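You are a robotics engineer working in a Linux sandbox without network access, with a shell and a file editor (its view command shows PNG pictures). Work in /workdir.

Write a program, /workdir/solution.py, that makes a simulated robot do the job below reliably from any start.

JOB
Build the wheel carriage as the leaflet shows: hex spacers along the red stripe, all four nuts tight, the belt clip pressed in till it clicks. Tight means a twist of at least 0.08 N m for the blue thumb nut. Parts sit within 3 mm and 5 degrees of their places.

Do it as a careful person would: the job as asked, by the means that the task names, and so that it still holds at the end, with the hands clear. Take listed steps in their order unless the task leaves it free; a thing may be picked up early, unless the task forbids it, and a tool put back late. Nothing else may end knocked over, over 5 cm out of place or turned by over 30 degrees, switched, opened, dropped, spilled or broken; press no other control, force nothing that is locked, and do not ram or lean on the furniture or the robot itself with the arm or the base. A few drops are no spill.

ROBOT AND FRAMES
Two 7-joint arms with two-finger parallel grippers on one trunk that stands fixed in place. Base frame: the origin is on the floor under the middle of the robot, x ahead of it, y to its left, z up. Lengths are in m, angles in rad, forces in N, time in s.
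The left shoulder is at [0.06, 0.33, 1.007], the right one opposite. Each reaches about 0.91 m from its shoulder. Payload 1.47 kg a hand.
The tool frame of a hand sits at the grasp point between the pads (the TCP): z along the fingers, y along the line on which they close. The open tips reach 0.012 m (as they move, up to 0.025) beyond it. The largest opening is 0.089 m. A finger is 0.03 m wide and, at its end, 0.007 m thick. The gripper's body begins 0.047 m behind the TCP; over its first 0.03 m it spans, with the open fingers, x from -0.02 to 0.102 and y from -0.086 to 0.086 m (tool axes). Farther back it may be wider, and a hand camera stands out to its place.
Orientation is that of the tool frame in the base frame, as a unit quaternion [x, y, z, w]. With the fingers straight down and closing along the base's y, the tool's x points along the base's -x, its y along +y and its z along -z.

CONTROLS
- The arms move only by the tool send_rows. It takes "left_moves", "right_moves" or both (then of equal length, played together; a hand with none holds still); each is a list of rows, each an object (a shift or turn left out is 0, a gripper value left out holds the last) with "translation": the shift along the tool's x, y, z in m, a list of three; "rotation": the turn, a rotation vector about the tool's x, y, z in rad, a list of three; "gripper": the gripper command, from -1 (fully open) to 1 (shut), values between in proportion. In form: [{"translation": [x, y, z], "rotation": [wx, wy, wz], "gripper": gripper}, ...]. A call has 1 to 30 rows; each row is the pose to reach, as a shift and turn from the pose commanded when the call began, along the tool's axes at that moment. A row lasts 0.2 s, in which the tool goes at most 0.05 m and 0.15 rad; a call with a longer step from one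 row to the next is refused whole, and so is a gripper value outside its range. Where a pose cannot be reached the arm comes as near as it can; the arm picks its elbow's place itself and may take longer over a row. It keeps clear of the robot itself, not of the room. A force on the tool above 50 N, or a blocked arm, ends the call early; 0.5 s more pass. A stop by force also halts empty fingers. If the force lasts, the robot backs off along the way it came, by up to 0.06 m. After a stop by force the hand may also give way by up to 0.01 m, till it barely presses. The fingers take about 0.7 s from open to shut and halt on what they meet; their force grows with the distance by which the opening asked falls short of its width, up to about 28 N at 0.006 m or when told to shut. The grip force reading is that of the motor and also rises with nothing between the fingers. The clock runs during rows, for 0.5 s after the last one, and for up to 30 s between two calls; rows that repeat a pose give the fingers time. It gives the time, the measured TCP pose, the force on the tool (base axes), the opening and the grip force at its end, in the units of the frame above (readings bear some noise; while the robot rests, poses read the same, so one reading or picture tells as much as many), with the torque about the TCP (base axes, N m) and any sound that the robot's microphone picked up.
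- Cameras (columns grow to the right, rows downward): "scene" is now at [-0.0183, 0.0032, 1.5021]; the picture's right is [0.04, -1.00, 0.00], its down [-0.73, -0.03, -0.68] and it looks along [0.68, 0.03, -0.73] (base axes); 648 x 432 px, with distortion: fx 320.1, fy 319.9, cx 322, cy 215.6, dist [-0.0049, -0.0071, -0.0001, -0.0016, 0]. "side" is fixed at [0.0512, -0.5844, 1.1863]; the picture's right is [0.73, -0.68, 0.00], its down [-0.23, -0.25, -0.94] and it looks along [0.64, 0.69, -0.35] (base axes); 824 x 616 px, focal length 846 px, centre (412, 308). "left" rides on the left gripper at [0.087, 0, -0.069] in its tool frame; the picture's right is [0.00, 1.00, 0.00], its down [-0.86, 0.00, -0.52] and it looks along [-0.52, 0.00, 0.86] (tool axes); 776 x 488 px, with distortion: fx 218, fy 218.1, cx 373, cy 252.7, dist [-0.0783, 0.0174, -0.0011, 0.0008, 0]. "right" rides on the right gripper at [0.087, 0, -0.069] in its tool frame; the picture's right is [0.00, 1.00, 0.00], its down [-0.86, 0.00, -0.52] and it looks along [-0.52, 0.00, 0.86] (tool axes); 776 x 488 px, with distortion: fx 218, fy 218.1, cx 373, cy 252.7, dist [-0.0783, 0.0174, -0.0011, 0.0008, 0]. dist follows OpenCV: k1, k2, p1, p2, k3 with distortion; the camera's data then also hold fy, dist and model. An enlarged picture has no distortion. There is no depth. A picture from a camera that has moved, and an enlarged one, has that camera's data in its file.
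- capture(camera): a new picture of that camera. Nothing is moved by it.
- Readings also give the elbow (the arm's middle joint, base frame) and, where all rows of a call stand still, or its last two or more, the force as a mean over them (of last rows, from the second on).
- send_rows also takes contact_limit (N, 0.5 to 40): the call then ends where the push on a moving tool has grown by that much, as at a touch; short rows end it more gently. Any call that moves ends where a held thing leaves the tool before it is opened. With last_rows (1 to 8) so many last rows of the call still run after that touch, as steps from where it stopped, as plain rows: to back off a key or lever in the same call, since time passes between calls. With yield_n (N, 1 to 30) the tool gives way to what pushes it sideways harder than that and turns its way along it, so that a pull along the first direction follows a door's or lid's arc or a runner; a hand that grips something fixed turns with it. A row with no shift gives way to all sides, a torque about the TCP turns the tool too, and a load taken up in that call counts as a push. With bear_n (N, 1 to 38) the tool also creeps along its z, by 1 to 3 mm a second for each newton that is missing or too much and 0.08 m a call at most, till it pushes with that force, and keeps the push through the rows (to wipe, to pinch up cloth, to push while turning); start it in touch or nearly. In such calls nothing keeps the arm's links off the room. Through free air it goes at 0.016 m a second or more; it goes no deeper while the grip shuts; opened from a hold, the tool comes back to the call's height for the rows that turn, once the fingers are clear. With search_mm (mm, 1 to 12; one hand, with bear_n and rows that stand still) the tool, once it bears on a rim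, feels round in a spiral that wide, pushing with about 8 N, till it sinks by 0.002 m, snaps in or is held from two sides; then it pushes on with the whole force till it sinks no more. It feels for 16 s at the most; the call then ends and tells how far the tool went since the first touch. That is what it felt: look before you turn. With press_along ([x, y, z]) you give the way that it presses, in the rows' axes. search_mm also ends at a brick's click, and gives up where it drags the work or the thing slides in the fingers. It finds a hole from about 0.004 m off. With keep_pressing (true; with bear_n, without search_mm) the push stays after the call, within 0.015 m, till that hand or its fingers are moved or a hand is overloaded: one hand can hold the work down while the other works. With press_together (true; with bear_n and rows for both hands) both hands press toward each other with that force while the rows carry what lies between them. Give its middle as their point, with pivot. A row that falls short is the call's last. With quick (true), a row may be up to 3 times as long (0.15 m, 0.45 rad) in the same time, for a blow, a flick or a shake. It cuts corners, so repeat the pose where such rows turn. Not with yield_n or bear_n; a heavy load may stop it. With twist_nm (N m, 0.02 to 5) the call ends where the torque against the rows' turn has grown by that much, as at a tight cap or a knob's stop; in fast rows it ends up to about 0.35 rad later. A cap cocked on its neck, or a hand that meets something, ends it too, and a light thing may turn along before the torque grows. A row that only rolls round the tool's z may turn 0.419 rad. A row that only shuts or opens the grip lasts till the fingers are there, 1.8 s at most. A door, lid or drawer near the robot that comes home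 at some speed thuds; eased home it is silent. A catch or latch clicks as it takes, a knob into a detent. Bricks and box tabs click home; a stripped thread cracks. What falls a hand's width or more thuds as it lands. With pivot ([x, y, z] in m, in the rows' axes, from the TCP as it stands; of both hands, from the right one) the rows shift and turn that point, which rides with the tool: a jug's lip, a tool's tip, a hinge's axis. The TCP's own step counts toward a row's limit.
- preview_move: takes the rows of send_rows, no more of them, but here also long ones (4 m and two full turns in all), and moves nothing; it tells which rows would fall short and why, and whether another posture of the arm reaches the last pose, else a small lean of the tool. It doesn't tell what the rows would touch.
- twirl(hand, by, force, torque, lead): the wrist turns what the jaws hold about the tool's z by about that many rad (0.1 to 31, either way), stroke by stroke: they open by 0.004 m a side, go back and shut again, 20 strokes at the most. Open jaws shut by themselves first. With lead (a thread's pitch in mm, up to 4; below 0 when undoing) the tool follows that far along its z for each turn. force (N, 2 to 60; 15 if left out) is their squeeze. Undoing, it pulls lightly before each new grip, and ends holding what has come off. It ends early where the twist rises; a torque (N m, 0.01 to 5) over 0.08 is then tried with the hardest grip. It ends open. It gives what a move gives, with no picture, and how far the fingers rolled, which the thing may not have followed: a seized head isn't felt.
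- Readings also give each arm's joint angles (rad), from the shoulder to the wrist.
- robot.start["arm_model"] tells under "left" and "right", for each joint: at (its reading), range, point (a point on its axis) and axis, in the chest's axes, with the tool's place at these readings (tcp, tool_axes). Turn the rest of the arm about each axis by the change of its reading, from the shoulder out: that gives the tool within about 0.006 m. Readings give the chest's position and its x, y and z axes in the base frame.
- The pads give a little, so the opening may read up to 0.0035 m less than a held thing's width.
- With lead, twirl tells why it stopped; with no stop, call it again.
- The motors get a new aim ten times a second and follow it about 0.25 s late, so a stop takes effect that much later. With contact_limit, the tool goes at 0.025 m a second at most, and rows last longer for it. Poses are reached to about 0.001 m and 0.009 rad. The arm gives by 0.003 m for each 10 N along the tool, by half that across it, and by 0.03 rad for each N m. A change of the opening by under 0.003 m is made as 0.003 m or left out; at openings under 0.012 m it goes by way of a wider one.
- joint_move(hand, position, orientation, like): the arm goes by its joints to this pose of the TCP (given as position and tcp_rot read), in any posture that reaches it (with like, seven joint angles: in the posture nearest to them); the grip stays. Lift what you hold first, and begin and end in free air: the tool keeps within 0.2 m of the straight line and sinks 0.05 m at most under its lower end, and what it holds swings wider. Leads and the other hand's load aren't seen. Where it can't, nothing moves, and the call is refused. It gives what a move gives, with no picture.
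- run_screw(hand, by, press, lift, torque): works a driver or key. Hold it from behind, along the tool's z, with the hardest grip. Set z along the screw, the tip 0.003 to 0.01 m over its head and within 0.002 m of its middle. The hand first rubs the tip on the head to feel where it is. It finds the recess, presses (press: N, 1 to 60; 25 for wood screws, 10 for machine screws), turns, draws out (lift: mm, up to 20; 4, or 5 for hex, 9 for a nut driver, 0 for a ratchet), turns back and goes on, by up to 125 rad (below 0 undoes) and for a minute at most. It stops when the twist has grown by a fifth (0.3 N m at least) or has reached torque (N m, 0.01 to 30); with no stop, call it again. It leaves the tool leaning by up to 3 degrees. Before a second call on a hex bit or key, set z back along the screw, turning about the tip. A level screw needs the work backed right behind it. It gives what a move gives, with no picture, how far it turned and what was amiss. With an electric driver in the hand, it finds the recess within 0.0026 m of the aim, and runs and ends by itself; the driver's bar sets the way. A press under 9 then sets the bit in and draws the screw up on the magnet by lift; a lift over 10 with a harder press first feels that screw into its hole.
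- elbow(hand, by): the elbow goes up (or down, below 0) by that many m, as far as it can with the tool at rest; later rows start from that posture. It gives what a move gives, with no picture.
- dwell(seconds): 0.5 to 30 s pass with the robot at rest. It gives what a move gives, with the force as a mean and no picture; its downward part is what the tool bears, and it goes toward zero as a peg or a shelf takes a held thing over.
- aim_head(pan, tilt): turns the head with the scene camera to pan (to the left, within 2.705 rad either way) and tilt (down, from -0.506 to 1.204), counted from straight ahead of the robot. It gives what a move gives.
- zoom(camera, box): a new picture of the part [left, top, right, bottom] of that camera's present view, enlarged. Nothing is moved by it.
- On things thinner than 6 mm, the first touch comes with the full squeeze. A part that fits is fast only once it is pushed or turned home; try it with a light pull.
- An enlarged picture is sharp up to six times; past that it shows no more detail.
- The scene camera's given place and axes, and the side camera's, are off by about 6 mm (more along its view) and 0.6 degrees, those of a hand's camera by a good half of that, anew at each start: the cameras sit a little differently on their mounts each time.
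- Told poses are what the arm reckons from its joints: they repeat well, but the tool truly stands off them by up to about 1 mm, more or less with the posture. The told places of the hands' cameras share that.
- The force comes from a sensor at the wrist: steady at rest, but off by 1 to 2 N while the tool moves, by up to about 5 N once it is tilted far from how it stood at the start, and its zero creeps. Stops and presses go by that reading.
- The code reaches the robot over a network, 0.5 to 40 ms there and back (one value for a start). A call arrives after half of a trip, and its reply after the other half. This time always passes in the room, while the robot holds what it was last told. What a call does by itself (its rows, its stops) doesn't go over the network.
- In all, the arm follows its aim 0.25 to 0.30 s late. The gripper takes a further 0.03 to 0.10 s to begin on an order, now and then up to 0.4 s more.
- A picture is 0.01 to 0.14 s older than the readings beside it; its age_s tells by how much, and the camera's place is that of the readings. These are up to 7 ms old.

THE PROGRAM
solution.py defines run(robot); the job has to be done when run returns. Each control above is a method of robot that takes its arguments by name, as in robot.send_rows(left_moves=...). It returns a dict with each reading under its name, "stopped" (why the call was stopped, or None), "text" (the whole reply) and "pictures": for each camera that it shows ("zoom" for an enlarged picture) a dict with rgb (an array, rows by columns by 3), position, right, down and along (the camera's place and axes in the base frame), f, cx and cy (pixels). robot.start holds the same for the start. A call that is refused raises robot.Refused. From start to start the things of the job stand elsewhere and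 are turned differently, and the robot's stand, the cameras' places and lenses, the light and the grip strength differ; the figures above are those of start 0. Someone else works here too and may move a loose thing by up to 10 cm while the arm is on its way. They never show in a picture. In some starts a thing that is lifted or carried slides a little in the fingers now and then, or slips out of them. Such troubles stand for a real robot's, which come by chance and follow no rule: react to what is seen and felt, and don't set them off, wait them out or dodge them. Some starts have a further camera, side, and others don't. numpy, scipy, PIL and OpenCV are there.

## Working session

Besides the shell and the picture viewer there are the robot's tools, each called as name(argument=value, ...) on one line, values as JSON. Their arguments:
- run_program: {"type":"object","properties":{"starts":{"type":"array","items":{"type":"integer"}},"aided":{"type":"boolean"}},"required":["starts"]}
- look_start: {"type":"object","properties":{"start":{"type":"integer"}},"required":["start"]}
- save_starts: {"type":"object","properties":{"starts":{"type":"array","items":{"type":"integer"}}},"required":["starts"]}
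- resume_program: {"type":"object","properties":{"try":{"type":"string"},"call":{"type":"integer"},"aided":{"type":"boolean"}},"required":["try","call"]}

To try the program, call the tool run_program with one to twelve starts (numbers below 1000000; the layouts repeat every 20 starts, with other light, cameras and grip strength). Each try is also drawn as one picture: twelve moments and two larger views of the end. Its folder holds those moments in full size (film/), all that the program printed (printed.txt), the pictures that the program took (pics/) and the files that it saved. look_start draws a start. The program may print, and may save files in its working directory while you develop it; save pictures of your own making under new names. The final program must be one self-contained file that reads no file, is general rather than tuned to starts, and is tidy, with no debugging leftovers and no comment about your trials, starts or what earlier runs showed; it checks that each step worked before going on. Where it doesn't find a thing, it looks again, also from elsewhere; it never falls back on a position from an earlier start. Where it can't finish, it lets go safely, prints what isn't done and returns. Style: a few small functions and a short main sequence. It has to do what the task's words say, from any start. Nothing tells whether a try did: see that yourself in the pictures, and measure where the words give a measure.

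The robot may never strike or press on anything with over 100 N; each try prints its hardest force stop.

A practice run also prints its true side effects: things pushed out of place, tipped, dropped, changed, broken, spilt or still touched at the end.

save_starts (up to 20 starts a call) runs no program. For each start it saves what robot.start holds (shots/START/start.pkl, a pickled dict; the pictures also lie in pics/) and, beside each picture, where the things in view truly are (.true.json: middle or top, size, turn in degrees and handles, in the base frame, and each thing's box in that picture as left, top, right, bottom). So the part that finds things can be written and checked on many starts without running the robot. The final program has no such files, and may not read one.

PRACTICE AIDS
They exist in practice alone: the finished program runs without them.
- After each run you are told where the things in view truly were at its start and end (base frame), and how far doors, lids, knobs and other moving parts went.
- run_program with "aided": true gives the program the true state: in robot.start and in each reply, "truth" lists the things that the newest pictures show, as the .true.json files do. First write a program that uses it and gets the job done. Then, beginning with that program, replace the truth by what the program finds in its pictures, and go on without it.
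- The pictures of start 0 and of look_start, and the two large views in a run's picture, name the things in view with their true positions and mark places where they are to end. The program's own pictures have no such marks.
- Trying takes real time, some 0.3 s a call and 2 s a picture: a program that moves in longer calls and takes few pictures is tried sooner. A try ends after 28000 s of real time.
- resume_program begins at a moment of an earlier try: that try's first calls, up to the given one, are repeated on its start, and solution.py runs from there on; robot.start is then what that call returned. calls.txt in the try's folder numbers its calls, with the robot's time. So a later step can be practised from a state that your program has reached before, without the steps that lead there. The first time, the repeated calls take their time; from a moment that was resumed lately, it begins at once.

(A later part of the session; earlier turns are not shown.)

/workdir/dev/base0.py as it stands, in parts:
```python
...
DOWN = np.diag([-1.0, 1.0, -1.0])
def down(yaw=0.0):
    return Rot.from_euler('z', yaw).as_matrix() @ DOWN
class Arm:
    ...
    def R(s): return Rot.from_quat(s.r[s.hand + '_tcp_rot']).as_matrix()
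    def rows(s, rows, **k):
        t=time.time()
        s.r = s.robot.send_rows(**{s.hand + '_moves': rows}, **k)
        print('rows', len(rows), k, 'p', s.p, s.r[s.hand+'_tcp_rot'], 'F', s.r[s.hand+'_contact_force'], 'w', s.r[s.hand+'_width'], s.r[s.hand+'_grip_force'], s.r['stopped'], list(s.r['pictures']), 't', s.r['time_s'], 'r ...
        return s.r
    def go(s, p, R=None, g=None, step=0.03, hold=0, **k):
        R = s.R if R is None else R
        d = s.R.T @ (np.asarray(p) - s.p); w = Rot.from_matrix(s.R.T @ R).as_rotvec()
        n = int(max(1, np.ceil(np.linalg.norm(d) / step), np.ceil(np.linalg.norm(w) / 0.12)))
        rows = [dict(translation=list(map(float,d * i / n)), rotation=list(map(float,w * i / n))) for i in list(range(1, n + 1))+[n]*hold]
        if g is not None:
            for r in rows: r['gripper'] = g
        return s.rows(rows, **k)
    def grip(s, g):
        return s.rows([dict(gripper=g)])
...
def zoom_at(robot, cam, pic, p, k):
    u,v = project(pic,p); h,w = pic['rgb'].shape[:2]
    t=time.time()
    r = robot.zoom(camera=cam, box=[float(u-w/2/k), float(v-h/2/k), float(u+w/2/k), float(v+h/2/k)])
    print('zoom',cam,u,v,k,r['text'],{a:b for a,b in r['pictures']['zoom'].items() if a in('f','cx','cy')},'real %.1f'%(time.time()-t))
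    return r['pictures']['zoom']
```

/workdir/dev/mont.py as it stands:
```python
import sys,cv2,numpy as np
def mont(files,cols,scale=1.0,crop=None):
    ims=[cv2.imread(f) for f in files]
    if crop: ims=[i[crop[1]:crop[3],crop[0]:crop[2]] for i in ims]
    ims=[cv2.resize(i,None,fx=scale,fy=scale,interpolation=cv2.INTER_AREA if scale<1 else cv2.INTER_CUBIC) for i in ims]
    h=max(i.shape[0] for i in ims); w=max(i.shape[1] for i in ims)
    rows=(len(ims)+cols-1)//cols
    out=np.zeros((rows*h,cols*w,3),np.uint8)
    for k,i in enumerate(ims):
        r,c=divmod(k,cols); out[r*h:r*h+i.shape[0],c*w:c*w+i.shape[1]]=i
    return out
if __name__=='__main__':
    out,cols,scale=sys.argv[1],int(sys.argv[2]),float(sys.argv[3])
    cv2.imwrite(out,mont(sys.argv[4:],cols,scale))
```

View /workdir/dev/m.png

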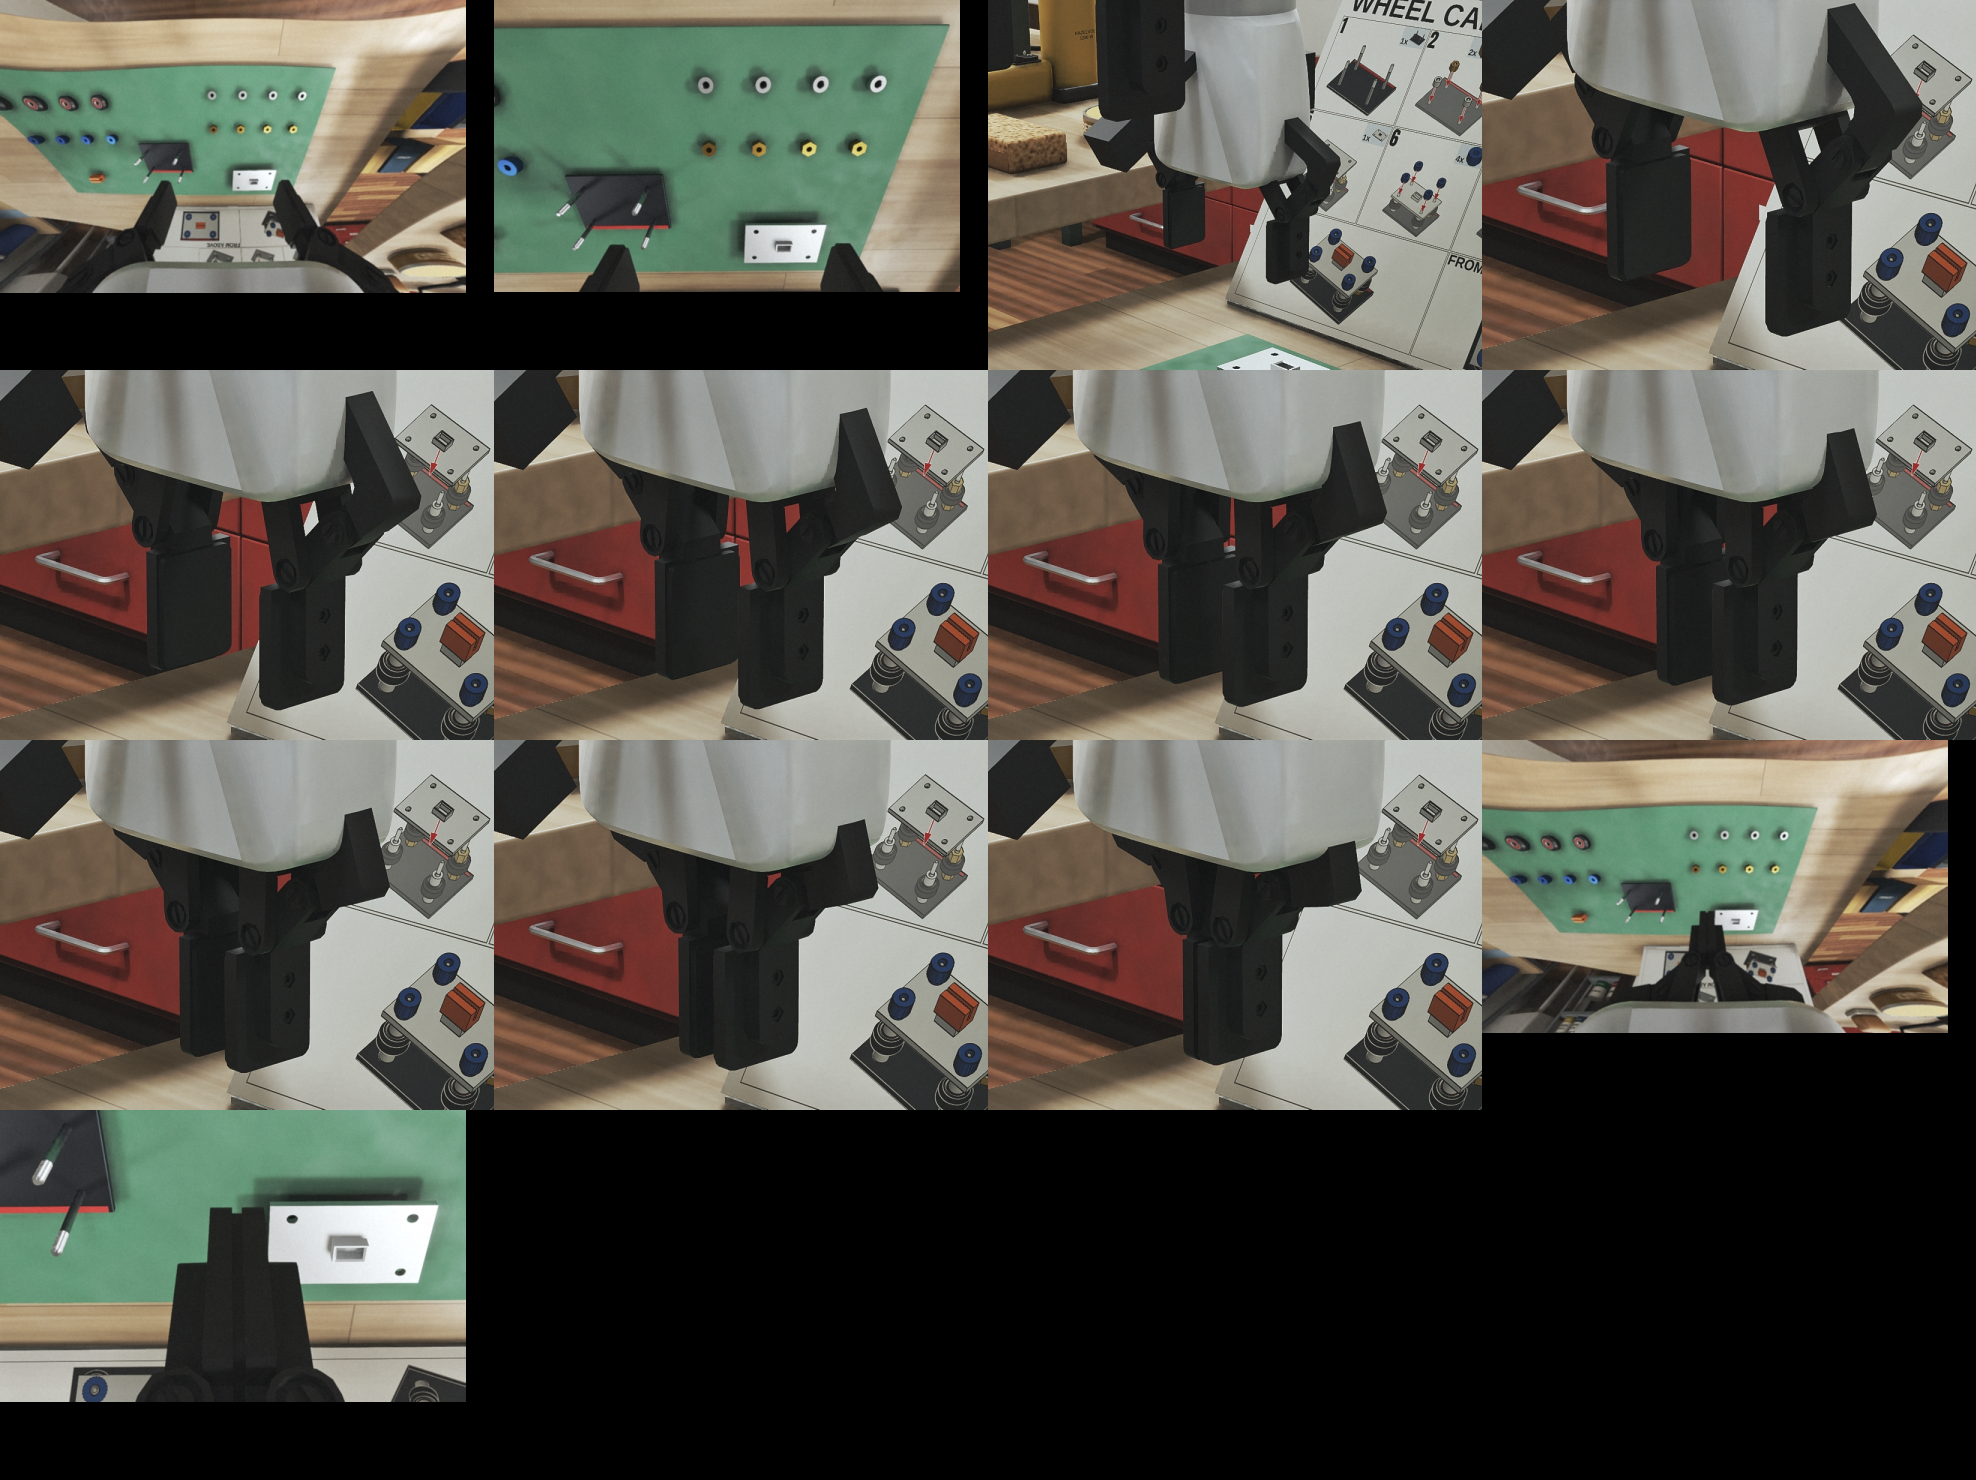

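```bash
cd /workdir; cat >> dev/base0.py <<'E'
def tilted(tilt, yaw=0.0):
    return Rot.from_euler('z', yaw).as_matrix() @ Rot.from_euler('y', -tilt).as_matrix() @ DOWN
def preview(A, p, R):
    d = A.R.T @ (np.asarray(p) - A.p); w = Rot.from_matrix(A.R.T @ R).as_rotvec()
    r = A.robot.preview_move(**{A.hand+'_moves':[dict(translation=list(map(float,d)), rotation=list(map(float,w)))]})
    print('preview', A.hand, p, r['text'], [k for k in r if k not in ('text','truth')])
def G(w): return float(np.clip(1-2*(w+0.0005)/0.0893,-1,1))
E
cat dev/base0.py > solution.py; cat >> solution.py <<'E'
import pickle
def run(robot):
    L = Arm(robot, 'left'); Rr = Arm(robot,'right')
    side = robot.start['pictures']['side']
    L.go([0.62, 0.1, 0.86], down())
    preview(L,[0.715,0.023,0.83],down())
    preview(L,[0.755,0.023,0.83],down())
    preview(L,[0.755,-0.047,0.83],down())
    preview(L,[0.655,-0.047,0.83],down())
    preview(L,[0.789,0.163,0.80],down())
    log=[]
    rng=np.random.default_rng(0)
    pic = robot.capture(camera='left')['pictures']['left']
    L.go([0.62, 0.13, 0.82], down())
    pic = robot.capture(camera='left')['pictures']['left']
    cum=np.zeros(3)
    for i in range(16):
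        d = rng.normal(size=3)*[0.0005,0.002,0.01,0.0][i%4]
        cum+=d
        r=L.rows([dict(translation=list(map(float,d)))]*(1 if i<8 else 4))
        z=zoom_at(robot,'left',pic,[0.619,0.128,0.757],6)
        print('CUM',cum,'p',L.p,'cam',z['position'],z['along'],z['right'], 'rel', L.R.T@(z['position']-L.p))
        log.append((cum.copy(),L.p,L.R,z))
        r=robot.dwell(seconds=1.0); L.r=r
        z=zoom_at(robot,'left',pic,[0.619,0.128,0.757],6)
        print('DWL',cum,'p',L.p,'cam',z['position'],z['along'],z['right'], 'rel', L.R.T@(z['position']-L.p))
        log.append((cum.copy(),L.p,L.R,z))
    pickle.dump(log,open('log.pkl','wb'))
    T=tilted(np.radians(20))
    L.go([0.70,-0.012,0.86],T,g=-1)
    L.go([0.715,-0.012,0.83],T)
    robot.capture(camera='left')
    L.go([0.715,-0.012,0.79],T,step=0.005,contact_limit=3)
    robot.capture(camera='left')
    zoom_at(robot,'side',side,[0.735,-0.012,0.79],3)
    L.grip(1)
    zoom_at(robot,'side',side,[0.735,-0.012,0.79],3)
    L.go(L.p+[0,0,0.01],T,step=0.002,contact_limit=10)
    print(robot.dwell(seconds=1.0)['left_contact_force'])
    zoom_at(robot,'side',side,[0.735,-0.012,0.79],3)
    if L.r['stopped'] is None:
        L.go(L.p+[-0.1,0,0],T,step=0.01)
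        L.go(L.p+[0,0,-0.02],T,step=0.002,contact_limit=4)
    L.grip(-1)
    L.go(L.p+[0,0,0.08],T)
    zoom_at(robot,'side',side,[0.685,-0.012,0.79],3)
E
```

```text
(no output)
```

run_program(starts=[0], aided=true)

```text
start 0: the program ran to its end; ended at 62 s after 89 calls; force stops 0; side effects: none; picture: runs/004_start0/film.png
truly, at the start (base frame, m): carriage base plate middle [0.735, -0.012, 0.774], turned -90.0 degrees; round spacer middle [0.62, 0.082, 0.752], turned -90.0 degrees; round spacer middle [0.619, 0.174, 0.752], turned -90.0 degrees; black guide wheel middle [0.625, -0.103, 0.753], turned -90.0 degrees; round spacer middle [0.619, 0.128, 0.752], turned -90.0 degrees; round spacer middle [0.619, 0.22, 0.752], turned -90.0 degrees; black guide wheel middle [0.625, -0.158, 0.753], turned -90.0 degrees; brass hex spacer middle [0.675, 0.082, 0.752], turned -90.0 degrees; brass hex spacer middle [0.674, 0.174, 0.752], turned -90.0 degrees; black guide wheel middle [0.625, -0.213, 0.753], turned -90.0 degrees; brass hex spacer middle [0.674, 0.128, 0.752], turned -90.0 degrees; brass hex spacer middle [0.674, 0.22, 0.752], turned -90.0 degrees; black guide wheel middle [0.625, -0.268, 0.753], turned -90.0 degrees; carriage top plate middle [0.789, 0.163, 0.762], turned -90.0 degrees; blue thumb nut middle [0.69, -0.108, 0.754], turned -90.0 degrees; blue thumb nut middle [0.69, -0.16, 0.754], turned -90.0 degrees
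truly, at the end (base frame, m): carriage base plate middle [0.635, -0.012, 0.774], turned -90.0 degrees; round spacer middle [0.62, 0.082, 0.752], turned -90.0 degrees; round spacer middle [0.619, 0.174, 0.752], turned -90.0 degrees; black guide wheel middle [0.625, -0.103, 0.753], turned -90.0 degrees; round spacer middle [0.619, 0.128, 0.752], turned -90.0 degrees; round spacer middle [0.619, 0.22, 0.752], turned -90.0 degrees; black guide wheel middle [0.625, -0.158, 0.753], turned -90.0 degrees; brass hex spacer middle [0.675, 0.082, 0.752], turned -90.0 degrees; brass hex spacer middle [0.674, 0.174, 0.752], turned -90.0 degrees; black guide wheel middle [0.625, -0.213, 0.753], turned -90.0 degrees; brass hex spacer middle [0.674, 0.128, 0.752], turned -90.0 degrees; brass hex spacer middle [0.674, 0.22, 0.752], turned -90.0 degrees; black guide wheel middle [0.625, -0.268, 0.753], turned -90.0 degrees; carriage top plate middle [0.789, 0.163, 0.762], turned -90.0 degrees; blue thumb nut middle [0.69, -0.108, 0.754], turned -90.0 degrees; blue thumb nut middle [0.69, -0.16, 0.754], turned -90.0 degrees
945245061346 6 5.93 times; it has an f, cx and cy of its own {'f': 1293.3, 'cx': 397.1, 'cy': 197.8} real 0.4
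CUM [ 0.0194  0.0198 -0.004 ] p [0.6004 0.1489 0.8243] cam [0.5133 0.1485 0.8938] [ 0.5175  0.0005 -0.8557] [-0.0006  1.      0.0002] rel [ 0.0871 -0.0004 -0.0695]
zoom left 371.56595132652365 260.21945245061346 6 5.93 times; it has an f, cx and cy of its own {'f': 1293.3, 'cx': 397.1, 'cy': 197.8} real 0.4
DWL [ 0.0194  0.0198 -0.004 ] p [0.6004 0.1489 0.8243] cam [0.5133 0.1486 0.8938] [ 0.5175  0.0006 -0.8557] [-0.0007  1.      0.0003] rel [ 0.0871 -0.0003 -0.0695]
rows 7 {} p [ 0.7    -0.0119  0.8605] [0.002, 0.985, 0.0, 0.174] F [0.1, 0.3, -0.1] w 0.0888 0.0 None [] t 46.9 real 1.5
rows 2 {} p [ 0.7158 -0.0119  0.831 ] [-0.002, 0.985, -0.001, 0.175] F [0.0, 0.0, 0.5] w 0.0888 0.1 None [] t 47.8 real 0.9
rows 9 {'contact_limit': 3} p [ 0.7141 -0.0122  0.7886] [-0.001, 0.985, 0.0, 0.174] F [0.4, -0.3, -0.2] w 0.0888 0.1 None [] t 50.2 real 1.5
zoom side 511.1655726781611 366.0265458317291 3 3.00 times; it has an f, cx and cy of its own {'f': 2538.4, 'cx': 114.6, 'cy': 133.9} real 0.4
rows 1 {} p [ 0.7141 -0.012   0.7896] [-0.001, 0.985, -0.001, 0.174] F [-0.2, 0.5, 2.3] w 0.0688 27.8 None [] t 51.9 real 3.4
zoom side 511.1655726781611 366.0265458317291 3 3.00 times; it has an f, cx and cy of its own {'f': 2538.4, 'cx': 114.6, 'cy': 133.9} real 0.7
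rows 6 {'contact_limit': 10} p [ 0.7142 -0.0118  0.7982] [-0.001, 0.985, -0.001, 0.173] F [0.1, 0.0, -1.4] w 0.0688 28.5 None [] t 53.6 real 2.7
[0.1, 0.0, -1.4]
zoom side 511.1655726781611 366.0265458317291 3 3.00 times; it has an f, cx and cy of its own {'f': 2538.4, 'cx': 114.6, 'cy': 133.9} real 0.5
rows 10 {} p [ 0.6147 -0.011   0.799 ] [0.003, 0.985, 0.003, 0.173] F [0.4, 0.1, -1.4] w 0.0688 27.8 None [] t 57.7 real 2.7
rows 11 {'contact_limit': 4} p [ 0.6149 -0.0117  0.7894] [0.003, 0.985, 0.0, 0.174] F [0.3, -0.2, 0.0] w 0.0688 27.5 stopped in row 8 (left hand): the force on the tool changed by as much as was asked; the commanded pose now lies on the row's line, as far along as the tool got [] t 59.8 real 3.1
rows 1 {} p [ 0.6149 -0.0118  0.7894] [-0.001, 0.985, 0.001, 0.174] F [0.3, 0.0, -0.1] w 0.0888 0.1 None [] t 60.7 real 1.0
rows 3 {} p [ 0.6148 -0.0118  0.8696] [-0.001, 0.985, 0.001, 0.174] F [0.1, 0.0, -0.2] w 0.0888 0.0 None [] t 62.0 real 0.8
zoom side 481.32898233276103 378.61833722546146 3 3.00 times; it has an f, cx and cy of its own {'f': 2538.4, 'cx': 204.0, 'cy': 96.1} real 0.5
```

```bash
cd /workdir; grep -E '^(preview|CUM|DWL)' -A0 runs/004_start0/printed.txt | grep -v '^--' | cut -c1-260; grep -A3 '^preview' runs/004_start0/printed.txt | cut -c1-300 | head -20; P=runs/004_start0/pics; python3 dev/mont.py dev/m.png 3 0.75 $(ls $P/*.png | tail -n 8)
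```

```text
preview left [0.715, 0.023, 0.83] every row is in reach ['stopped', 'every row is in reach', 'pictures']
preview left [0.755, 0.023, 0.83] left hand would fall short: row 1 (row 1: the arm is stretched; short by 0.04 m and 0.0 rad; no clear posture reaches the last pose from here; it does with the tool turned by [0.0, -0.524, 0.0] rad about the base axes) ['stopp
preview left [0.755, -0.047, 0.83] left hand would fall short: row 1 (row 1: the arm is stretched; short by 0.076 m and 0.0 rad; no clear posture reaches the last pose from here) ['stopped', 'left hand would fall short', 'pictures']
preview left [0.655, -0.047, 0.83] every row is in reach ['stopped', 'every row is in reach', 'pictures']
preview left [0.789, 0.163, 0.8] left hand would fall short: row 1 (row 1: the arm is stretched; short by 0.031 m and 0.0 rad; no clear posture reaches the last pose from here; it does with the tool turned by [0.0, -0.524, 0.0] rad about the base axes) ['stopp
CUM [ 0.0001 -0.0001  0.0003] p [0.6203 0.1294 0.8203] cam [0.5329 0.1291 0.8895] [ 0.5178  0.0004 -0.8556] [-0.0004  1.      0.0002] rel [ 0.0874 -0.0003 -0.0692]
DWL [ 0.0001 -0.0001  0.0003] p [0.6203 0.1294 0.8202] cam [0.5329 0.1291 0.8894] [ 0.5177  0.0004 -0.8556] [-0.0005  1.      0.0002] rel [ 0.0874 -0.0003 -0.0692]
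CUM [ 0.0003 -0.0011  0.001 ] p [0.62   0.1282 0.8189] cam [0.5329 0.128  0.8884] [ 0.5176  0.0003 -0.8556] [-0.0003  1.      0.0002] rel [ 0.0871 -0.0002 -0.0695]
DWL [ 0.0003 -0.0011  0.001 ] p [0.6201 0.1283 0.8191] cam [0.5329 0.1281 0.8885] [ 0.5178  0.0003 -0.8555] [-0.0005  1.      0.0001] rel [ 0.0872 -0.0002 -0.0694]
CUM [ 0.0133  0.0083 -0.006 ] p [0.6068 0.1376 0.8256] cam [0.5193 0.1373 0.8949] [ 0.5179  0.0001 -0.8554] [0.     1.     0.0001] rel [ 0.0875 -0.0005 -0.0693]
DWL [ 0.0133  0.0083 -0.006 ] p [0.6072 0.1376 0.8259] cam [0.5201 0.1373 0.8955] [ 0.5176  0.0004 -0.8556] [-0.0003  1.      0.0003] rel [ 0.0871 -0.0003 -0.0696]
CUM [ 0.0133  0.0083 -0.006 ] p [0.6072 0.1376 0.8259] cam [0.5201 0.1373 0.8955] [ 0.5177  0.0004 -0.8556] [-0.0003  1.      0.0003] rel [ 0.0871 -0.0003 -0.0696]
DWL [ 0.0133  0.0083 -0.006 ] p [0.6072 0.1376 0.8259] cam [0.5201 0.1373 0.8955] [ 0.5177  0.0004 -0.8556] [-0.0003  1.      0.0003] rel [ 0.0871 -0.0003 -0.0696]
CUM [ 0.0122  0.0082 -0.0066] p [0.6082 0.1376 0.827 ] cam [0.5212 0.1374 0.8964] [ 0.5176  0.0004 -0.8556] [-0.0006  1.      0.0002] rel [ 0.087  -0.0002 -0.0694]
DWL [ 0.0122  0.0082 -0.0066] p [0.6081 0.1376 0.8268] cam [0.5211 0.1374 0.8962] [ 0.5175  0.0005 -0.8556] [-0.0006  1.      0.0002] rel [ 0.087  -0.0002 -0.0694]
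CUM [ 0.0107  0.0071 -0.0072] p [0.6093 0.1366 0.8271] cam [0.5221 0.1364 0.8964] [ 0.5174  0.0005 -0.8557] [-0.0005  1.      0.0002] rel [ 0.0872 -0.0002 -0.0693]
DWL [ 0.0107  0.0071 -0.0072] p [0.6094 0.1366 0.8272] cam [0.5221 0.1364 0.8964] [ 0.5177  0.0005 -0.8556] [-0.0005  1.      0.0002] rel [ 0.0873 -0.0002 -0.0692]
CUM [ 0.0148  0.0176 -0.0085] p [0.6055 0.1472 0.8285] cam [0.5184 0.1467 0.8978] [ 0.5182 -0.0002 -0.8553] [-0.0004  1.     -0.0005] rel [ 0.087  -0.0005 -0.0695]
DWL [ 0.0148  0.0176 -0.0085] p [0.6052 0.1471 0.8287] cam [0.5181 0.1465 0.898 ] [ 0.5178  0.0005 -0.8556] [-0.0007  1.      0.0002] rel [ 0.0871 -0.0006 -0.0693]
CUM [ 0.0148  0.0176 -0.0085] p [0.6052 0.1471 0.8287] cam [0.5181 0.1465 0.898 ] [ 0.5178  0.0005 -0.8555] [-0.0007  1.      0.0002] rel [ 0.0871 -0.0006 -0.0693]
DWL [ 0.0148  0.0176 -0.0085] p [0.6052 0.1471 0.8287] cam [0.5181 0.1465 0.898 ] [ 0.5178  0.0005 -0.8555] [-0.0007  1.      0.0003] rel [ 0.0871 -0.0006 -0.0693]
CUM [ 0.0153  0.0176 -0.0089] p [0.6052 0.1471 0.8287] cam [0.5181 0.1465 0.898 ] [ 0.5178  0.0005 -0.8556] [-0.0007  1.      0.0002] rel [ 0.0871 -0.0006 -0.0693]
DWL [ 0.0153  0.0176 -0.0089] p [0.6051 0.1471 0.8287] cam [0.5181 0.1465 0.898 ] [ 0.5178  0.0005 -0.8556] [-0.0006  1.      0.0002] rel [ 0.087  -0.0006 -0.0693]
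CUM [ 0.0134  0.0167 -0.0085] p [0.6064 0.1461 0.8285] cam [0.519  0.1459 0.898 ] [ 0.5173  0.0004 -0.8558] [-0.0003  1.      0.0003] rel [ 0.0874 -0.0002 -0.0695]
DWL [ 0.0134  0.0167 -0.0085] p [0.6064 0.146  0.8285] cam [0.519  0.1459 0.898 ] [ 0.5173  0.0003 -0.8558] [-0.0003  1.      0.0002] rel [ 0.0874 -0.0001 -0.0695]
CUM [ 0.0033  0.0146 -0.0101] p [0.6166 0.1442 0.8298] cam [0.5294 0.144  0.8993] [ 0.5178  0.0005 -0.8555] [-0.0003  1.      0.0004] rel [ 0.0872 -0.0002 -0.0695]
DWL [ 0.0033  0.0146 -0.0101] p [0.6167 0.1441 0.8299] cam [0.5295 0.144  0.8993] [ 0.5179  0.0005 -0.8555] [-0.0003  1.      0.0004] rel [ 0.0872 -0.0001 -0.0694]
CUM [ 0.0033  0.0146 -0.0101] p [0.6167 0.1442 0.8299] cam [0.5295 0.144  0.8994] [ 0.5179  0.0005 -0.8555] [-0.0003  1.      0.0004] rel [ 0.0872 -0.0002 -0.0695]
DWL [ 0.0033  0.0146 -0.0101] p [0.6167 0.1441 0.8299] cam [0.5295 0.144  0.8994] [ 0.5179  0.0005 -0.8555] [-0.0003  1.      0.0003] rel [ 0.0872 -0.0001 -0.0695]
CUM [ 0.003   0.0145 -0.0097] p [0.6167 0.1441 0.8299] cam [0.5295 0.144  0.8994] [ 0.5179  0.0005 -0.8555] [-0.0003  1.      0.0003] rel [ 0.0872 -0.0001 -0.0695]
DWL [ 0.003   0.0145 -0.0097] p [0.6167 0.1442 0.8299] cam [0.5295 0.144  0.8994] [ 0.5179  0.0005 -0.8555] [-0.0003  1.      0.0003] rel [ 0.0872 -0.0002 -0.0695]
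CUM [ 0.006   0.012  -0.0066] p [0.6142 0.1411 0.8274] cam [0.5272 0.141  0.8967] [ 0.5178  0.0007 -0.8555] [-0.0008  1.      0.0004] rel [ 0.087  -0.0001 -0.0693]
DWL [ 0.006   0.012  -0.0066] p [0.6141 0.1411 0.8273] cam [0.5272 0.141  0.8966] [ 0.5176  0.0008 -0.8556] [-0.0008  1.      0.0005] rel [ 0.0869 -0.0001 -0.0693]
CUM [ 0.0194  0.0198 -0.004 ] p [0.6004 0.1489 0.8244] cam [0.5133 0.1486 0.8939] [ 0.5176  0.0005 -0.8557] [-0.0006  1.      0.0002] rel [ 0.0871 -0.0003 -0.0695]
DWL [ 0.0194  0.0198 -0.004 ] p [0.6004 0.1489 0.8243] cam [0.5133 0.1486 0.8938] [ 0.5176  0.0005 -0.8557] [-0.0006  1.      0.0002] rel [ 0.0871 -0.0003 -0.0695]
CUM [ 0.0194  0.0198 -0.004 ] p [0.6004 0.1489 0.8243] cam [0.5133 0.1485 0.8938] [ 0.5175  0.0005 -0.8557] [-0.0006  1.      0.0002] rel [ 0.0871 -0.0004 -0.0695]
DWL [ 0.0194  0.0198 -0.004 ] p [0.6004 0.1489 0.8243] cam [0.5133 0.1486 0.8938] [ 0.5175  0.0006 -0.8557] [-0.0007  1.      0.0003] rel [ 0.0871 -0.0003 -0.0695]
preview left [0.715, 0.023, 0.83] every row is in reach ['stopped', 'every row is in reach', 'pictures']
preview left [0.755, 0.023, 0.83] left hand would fall short: row 1 (row 1: the arm is stretched; short by 0.04 m and 0.0 rad; no clear posture reaches the last pose from here; it does with the tool turned by [0.0, -0.524, 0.0] rad about the base axes) ['stopped', 'left hand would fall short', 'pict
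preview left [0.755, -0.047, 0.83] left hand would fall short: row 1 (row 1: the arm is stretched; short by 0.076 m and 0.0 rad; no clear posture reaches the last pose from here) ['stopped', 'left hand would fall short', 'pictures']
preview left [0.655, -0.047, 0.83] every row is in reach ['stopped', 'every row is in reach', 'pictures']
preview left [0.789, 0.163, 0.8] left hand would fall short: row 1 (row 1: the arm is stretched; short by 0.031 m and 0.0 rad; no clear posture reaches the last pose from here; it does with the tool turned by [0.0, -0.524, 0.0] rad about the base axes) ['stopped', 'left hand would fall short', 'pict
rows 2 {} p [0.6202 0.1293 0.8199] [0.0, 1.0, -0.001, 0.0] F [0.0, 0.0, 0.1] w 0.0888 0.0 None [] t 3.4 real 0.6
rows 1 {} p [0.6203 0.1294 0.8203] [0.0, 1.0, 0.0, 0.0] F [0.1, 0.1, 0.1] w 0.0888 0.0 None [] t 4.1 real 0.5
zoom left 371.56595132652365 260.21945245061346 6 5.93 times; it has an f, cx and cy of its own {'f': 1293.3, 'cx': 397.1, 'cy': 197.8} real 0.4
```

View /workdir/dev/m.png

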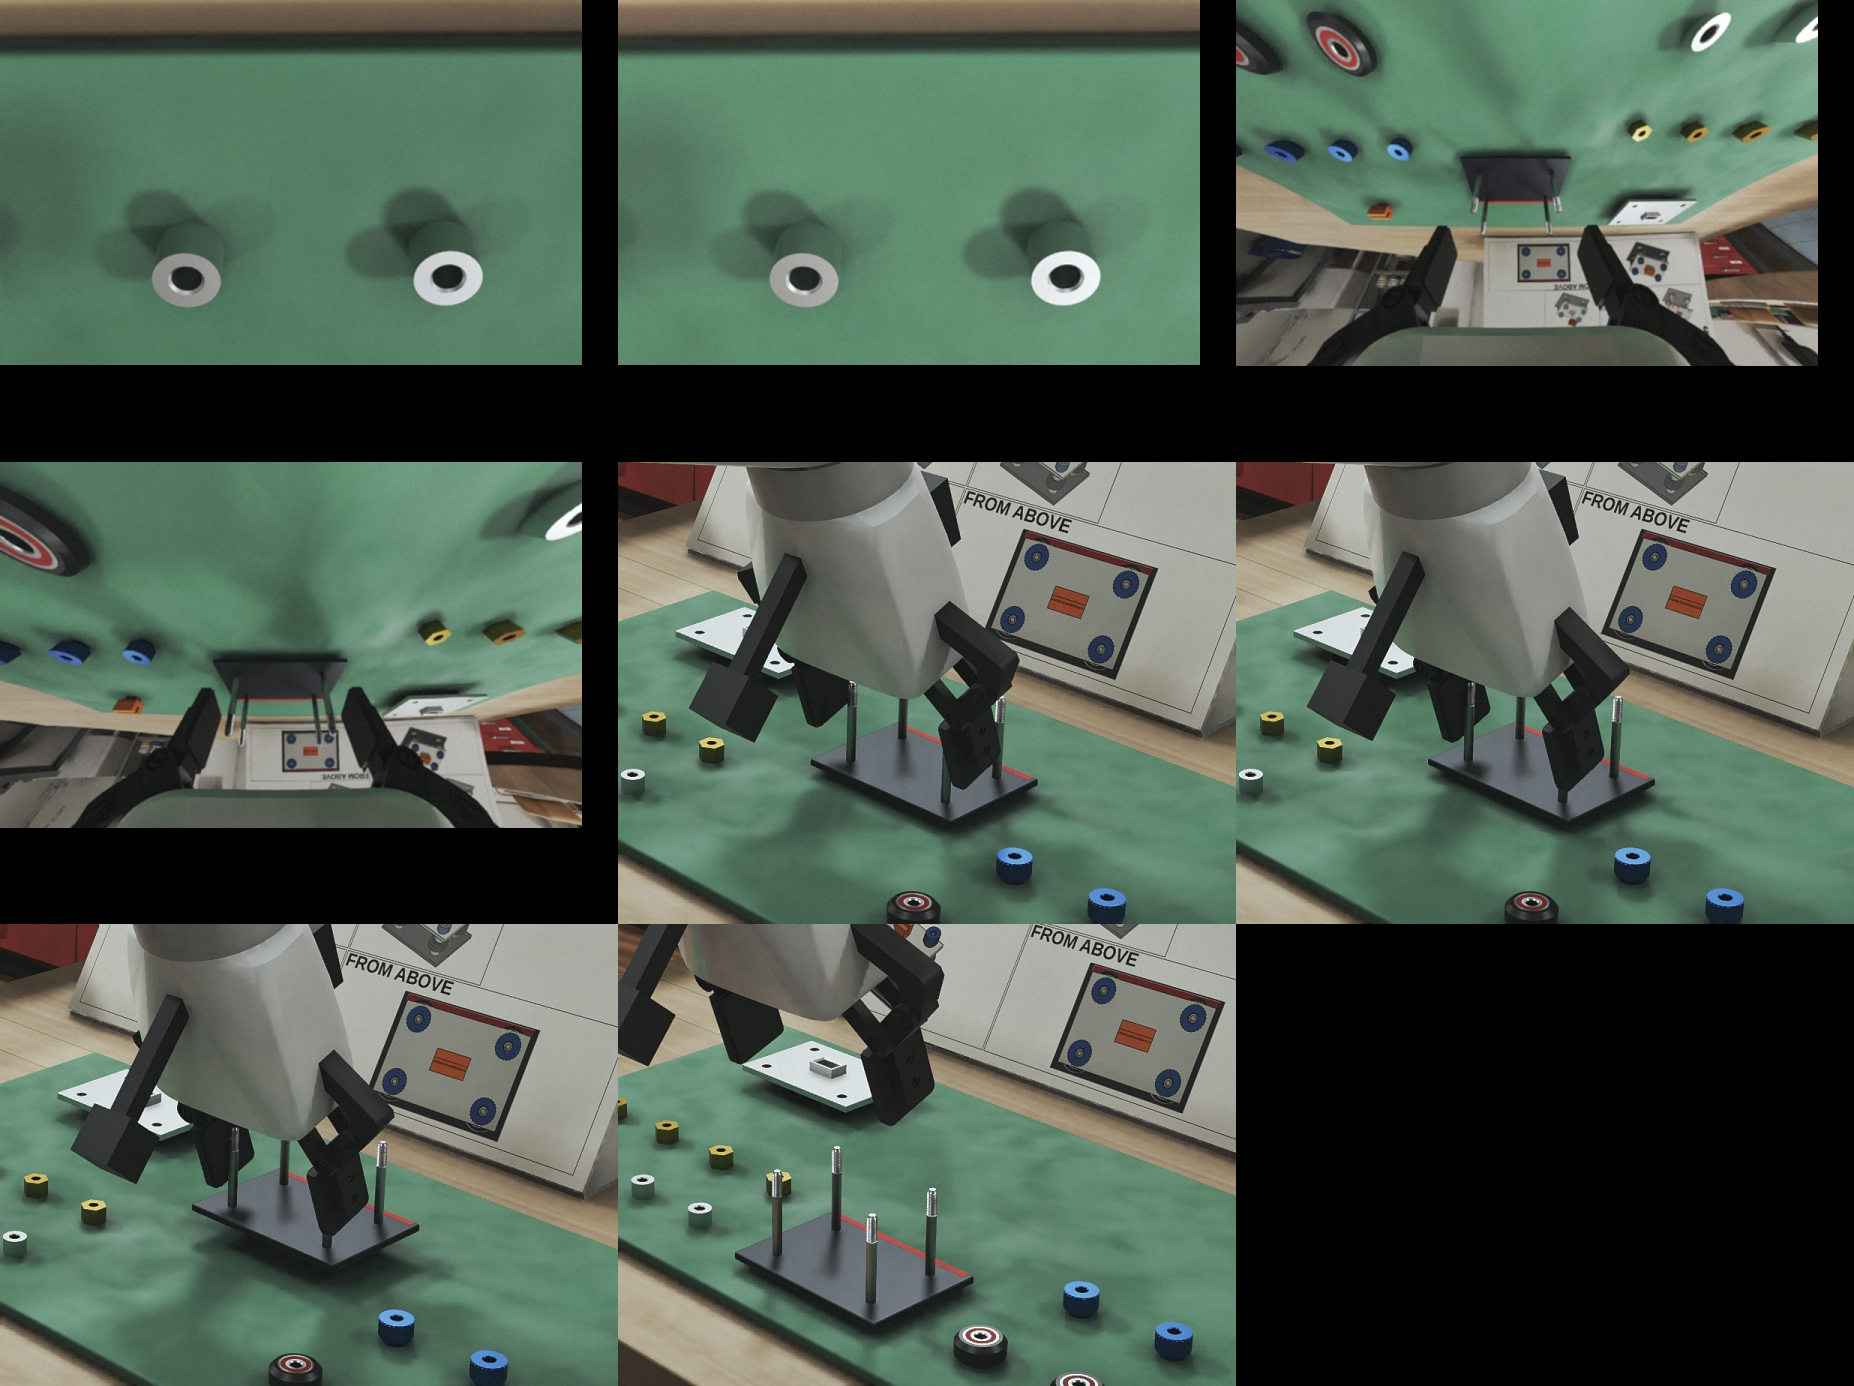

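```bash
cd /workdir; cat > dev/a1.py <<'E'
import pickle,numpy as np,cv2
np.set_printoptions(precision=3,suppress=True,linewidth=200)
log=pickle.load(open('runs/004_start0/log.pkl','rb'))
for cum,p,R,z in log:
    im=z['rgb'].astype(np.float32)
    m=((im[...,1]-im[...,0])<15)&(im[...,1]>110)
    n,lab,st,ce=cv2.connectedComponentsWithStats(m.astype(np.uint8))
    out=[]
    for i in range(1,n):
        if 2000<st[i,4]<9000 and st[i,2]<130:
            c=max(cv2.findContours((lab==i).astype(np.uint8),cv2.RETR_EXTERNAL,cv2.CHAIN_APPROX_NONE)[0],key=len)[:,0].astype(float)
            d=z['along']+((c[:,0:1]-z['cx'])*z['right']+(c[:,1:2]-z['cy'])*z['down'])/z['f']
            P=z['position']+d*((0.757-z['position'][2])/d[:,2:3])
            e=cv2.fitEllipse((P[:,:2]*1000).astype(np.float32))
            out.append(np.r_[e[0],e[1]])
    out=[o for o in out if abs(o[1]-128)<15]
    print(cum*1000,p*1000,out)
E
python3 dev/a1.py
```

```text
[ 0.063 -0.066  0.32 ] [620.3 129.4 820.3] [array([623.106, 128.766,  12.17 ,  12.209])]
[ 0.063 -0.066  0.32 ] [620.3 129.4 820.2] [array([623.041, 128.803,  12.184,  12.238])]
[ 0.273 -1.137  1.043] [620.  128.2 818.9] [array([623.278, 128.746,  12.19 ,  12.243])]
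[ 0.273 -1.137  1.043] [620.1 128.3 819.1] [array([623.111, 128.801,  12.212,  12.235])]
[13.313  8.333 -5.994] [606.8 137.6 825.6] [array([623.363, 128.623,  12.155,  12.212])]
[13.313  8.333 -5.994] [607.2 137.6 825.9] [array([623.744, 128.753,  12.171,  12.243])]
[13.313  8.333 -5.994] [607.2 137.6 825.9] [array([623.719, 128.741,  12.157,  12.232])]
[13.313  8.333 -5.994] [607.2 137.6 825.9] [array([623.72 , 128.745,  12.175,  12.223])]
[12.15   8.224 -6.617] [608.2 137.6 827. ] [array([623.394, 128.804,  12.158,  12.199])]
[12.15   8.224 -6.617] [608.1 137.6 826.8] [array([623.409, 128.839,  12.155,  12.209])]
[10.686  7.136 -7.25 ] [609.3 136.6 827.1] [array([623.418, 128.881,  12.166,  12.197])]
[10.686  7.136 -7.25 ] [609.4 136.6 827.2] [array([623.25 , 128.896,  12.155,  12.18 ])]
[14.802 17.561 -8.535] [605.5 147.2 828.5] [array([623.555, 128.463,  12.145,  12.185])]
[14.802 17.561 -8.535] [605.2 147.1 828.7] [array([623.585, 128.443,  12.106,  12.226])]
[14.802 17.561 -8.535] [605.2 147.1 828.7] [array([623.549, 128.428,  12.142,  12.199])]
[14.802 17.561 -8.535] [605.2 147.1 828.7] [array([623.562, 128.43 ,  12.137,  12.213])]
[15.254 17.608 -8.907] [605.2 147.1 828.7] [array([623.556, 128.453,  12.141,  12.189])]
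[15.254 17.608 -8.907] [605.1 147.1 828.7] [array([623.545, 128.426,  12.101,  12.165])]
[13.41  16.692 -8.466] [606.4 146.1 828.5] [array([623.265, 128.767,  12.111,  12.219])]
[13.41  16.692 -8.466] [606.4 146.  828.5] [array([623.254, 128.766,  12.103,  12.183])]
[  3.314  14.6   -10.058] [616.6 144.2 829.8] [array([623.356, 128.514,  12.173,  12.239])]
[  3.314  14.6   -10.058] [616.7 144.1 829.9] [array([623.425, 128.538,  12.164,  12.227])]
[  3.314  14.6   -10.058] [616.7 144.2 829.9] [array([623.463, 128.528,  12.177,  12.22 ])]
[  3.314  14.6   -10.058] [616.7 144.1 829.9] [array([623.475, 128.545,  12.2  ,  12.221])]
[ 2.987 14.536 -9.666] [616.7 144.1 829.9] [array([623.481, 128.564,  12.203,  12.229])]
[ 2.987 14.536 -9.666] [616.7 144.2 829.9] [array([623.475, 128.528,  12.195,  12.224])]
[ 5.974 12.017 -6.639] [614.2 141.1 827.4] [array([623.419, 128.82 ,  12.15 ,  12.224])]
[ 5.974 12.017 -6.639] [614.1 141.1 827.3] [array([623.451, 128.845,  12.145,  12.231])]
[19.433 19.831 -3.994] [600.4 148.9 824.4] [array([623.749, 128.591,  12.128,  12.228])]
[19.433 19.831 -3.994] [600.4 148.9 824.3] [array([623.69 , 128.592,  12.143,  12.208])]
[19.433 19.831 -3.994] [600.4 148.9 824.3] [array([623.714, 128.523,  12.104,  12.225])]
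[19.433 19.831 -3.994] [600.4 148.9 824.3] [array([623.673, 128.573,  12.133,  12.188])]
```

```bash
cd /workdir; cat >> dev/base0.py <<'E'
import pickle
LOG=[]
def look(A, p, k, tag):
    pic=dict(A.robot.start['pictures'][A.hand])
    R=A.R
    pic['position']=A.p+R@np.array([0.0867,0,-0.0695]); pic['right']=R@[0,1,0]; pic['down']=R@[-0.856,0,-0.517]; pic['along']=R@[-0.517,0,0.856]
    z=zoom_at(A.robot,A.hand,pic,p,k)
    LOG.append(dict(tag=tag,hand=A.hand,p=A.p,R=A.R,pic=z,at=np.array(p),w=A.r[A.hand+'_width']))
    return z
def save(): pickle.dump(LOG,open('log.pkl','wb'))
def things(robot,name): return sorted([np.array(t['centre']) for t in robot.start['truth'] if t['name']==name],key=lambda p:p[1])
E
cat dev/base0.py > solution.py; cat >> solution.py <<'E'
def run(robot):
  try:
    L = Arm(robot, 'left'); Q = Arm(robot,'right')
    t=[t for t in robot.start['truth'] if t['name']=='carriage base plate'][0]
    B=np.array(t['centre']); B[2]=0.748; yaw=np.radians(t['yaw']+90); Z=Rot.from_euler('z',yaw).as_matrix()
    W=lambda x,y,z: B+Z@[x,y,z]
    L.go([0.5,0.2,1.0],down()); Q.r=L.r; Q.go([0.5,-0.2,1.0],down()); L.r=Q.r
    look(L,[0.68,0,0.75],1.5,'survey'); look(Q,[0.68,0,0.75],1.5,'survey')
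    for A,c,s in ((L,W(-0.0875,0.163,0.009),1),(Q,W(-0.085,-0.16,0.011),-1)):
        A.r=L.r
        for yw,tl,dx,dz in ((0.1,0,0,0.08),(0.1,0,0.03,0.2),(0.8,0,0.0,0.1),(1.6,0,0.0,0.1),(1.6,0.35,0.0,0.1),(0.1,0.4,0.02,0.08),(0.1,-0.2,-0.02,0.12)):
            T=tilted(tl,s*yw)
            A.go(c+Rot.from_euler('z',s*yw).apply([dx,0,dz]),T,hold=2)
            look(A,c,2.2 if dz<0.15 else 3.5,'cal')
        if A is L:
            A.go(W(0.0,0.175,0.11),tilted(0.1),hold=2); look(A,W(0.055,0.175,0.013),6,'plate')
            A.go(W(0.055,0.175,0.06),tilted(0.25),hold=2); look(A,W(0.055,0.175,0.013),5,'plate')
            A.go(W(0.055,0.175,0.13),tilted(0.25),hold=2); look(A,W(0.055,0.175,0.013),6,'plate')
            A.go(W(0,0,0.12),tilted(0.3),hold=2); look(A,W(0,0,0.03),5,'base')
            A.go(W(0,0,0.18),tilted(0.35),hold=2); look(A,W(0,0,0.03),6,'base')
            parts=[(W(-0.115,0.094,0),0.009,0.012,'round'),(W(-0.06,0.14,0),0.009,0.012,'hex')]
        else:
            A.go(W(0.0,-0.185,0.10),tilted(0.1),hold=2); look(A,W(0.05,-0.185,0.013),6,'clip')
            A.go(W(0.05,-0.185,0.07),tilted(0.25),hold=2); look(A,W(0.05,-0.185,0.013),6,'clip')
            A.go(W(0.05,-0.185,0.14),tilted(0.25),hold=2); look(A,W(0.05,-0.185,0.013),6,'clip')
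            parts=[(W(-0.11,-0.146,0),0.011,0.024,'wheel'),(W(-0.045,-0.148,0),0.012,0.016,'nut')]
        for p,h,d,name in parts:
            A.go(p+[0,0,0.08],down(yaw),g=G(d+0.012),hold=2); look(A,p+[0,0,h],6,name)
            A.go(p+[0,0,0.05],down(yaw),hold=2); look(A,p+[0,0,h],6,name)
            A.go(p+[0,0,0.027],down(yaw),step=0.005,hold=2); look(A,p+[0,0,h],6,name)
            A.grip(1); look(A,p+[0,0,h],6,name+'_grip')
            A.go(p+[0,0,0.087],down(yaw),hold=2); look(A,p+[0,0,h+0.06],6,name+'_held')
            zoom_at(robot,'side',robot.start['pictures']['side'],A.p-[0,0,0.015],6)
            A.go(p+[0,0,0.035],down(yaw))
            A.go(p+[0,0,0.02],down(yaw),step=0.002,contact_limit=2)
            A.grip(G(d+0.012))
            A.go(p+[0,0,0.08],down(yaw))
        A.go([0.5,s*0.25,0.95],down(),g=-1)
        L.r=A.r
  finally: save()
E
```

```text
(no output)
```

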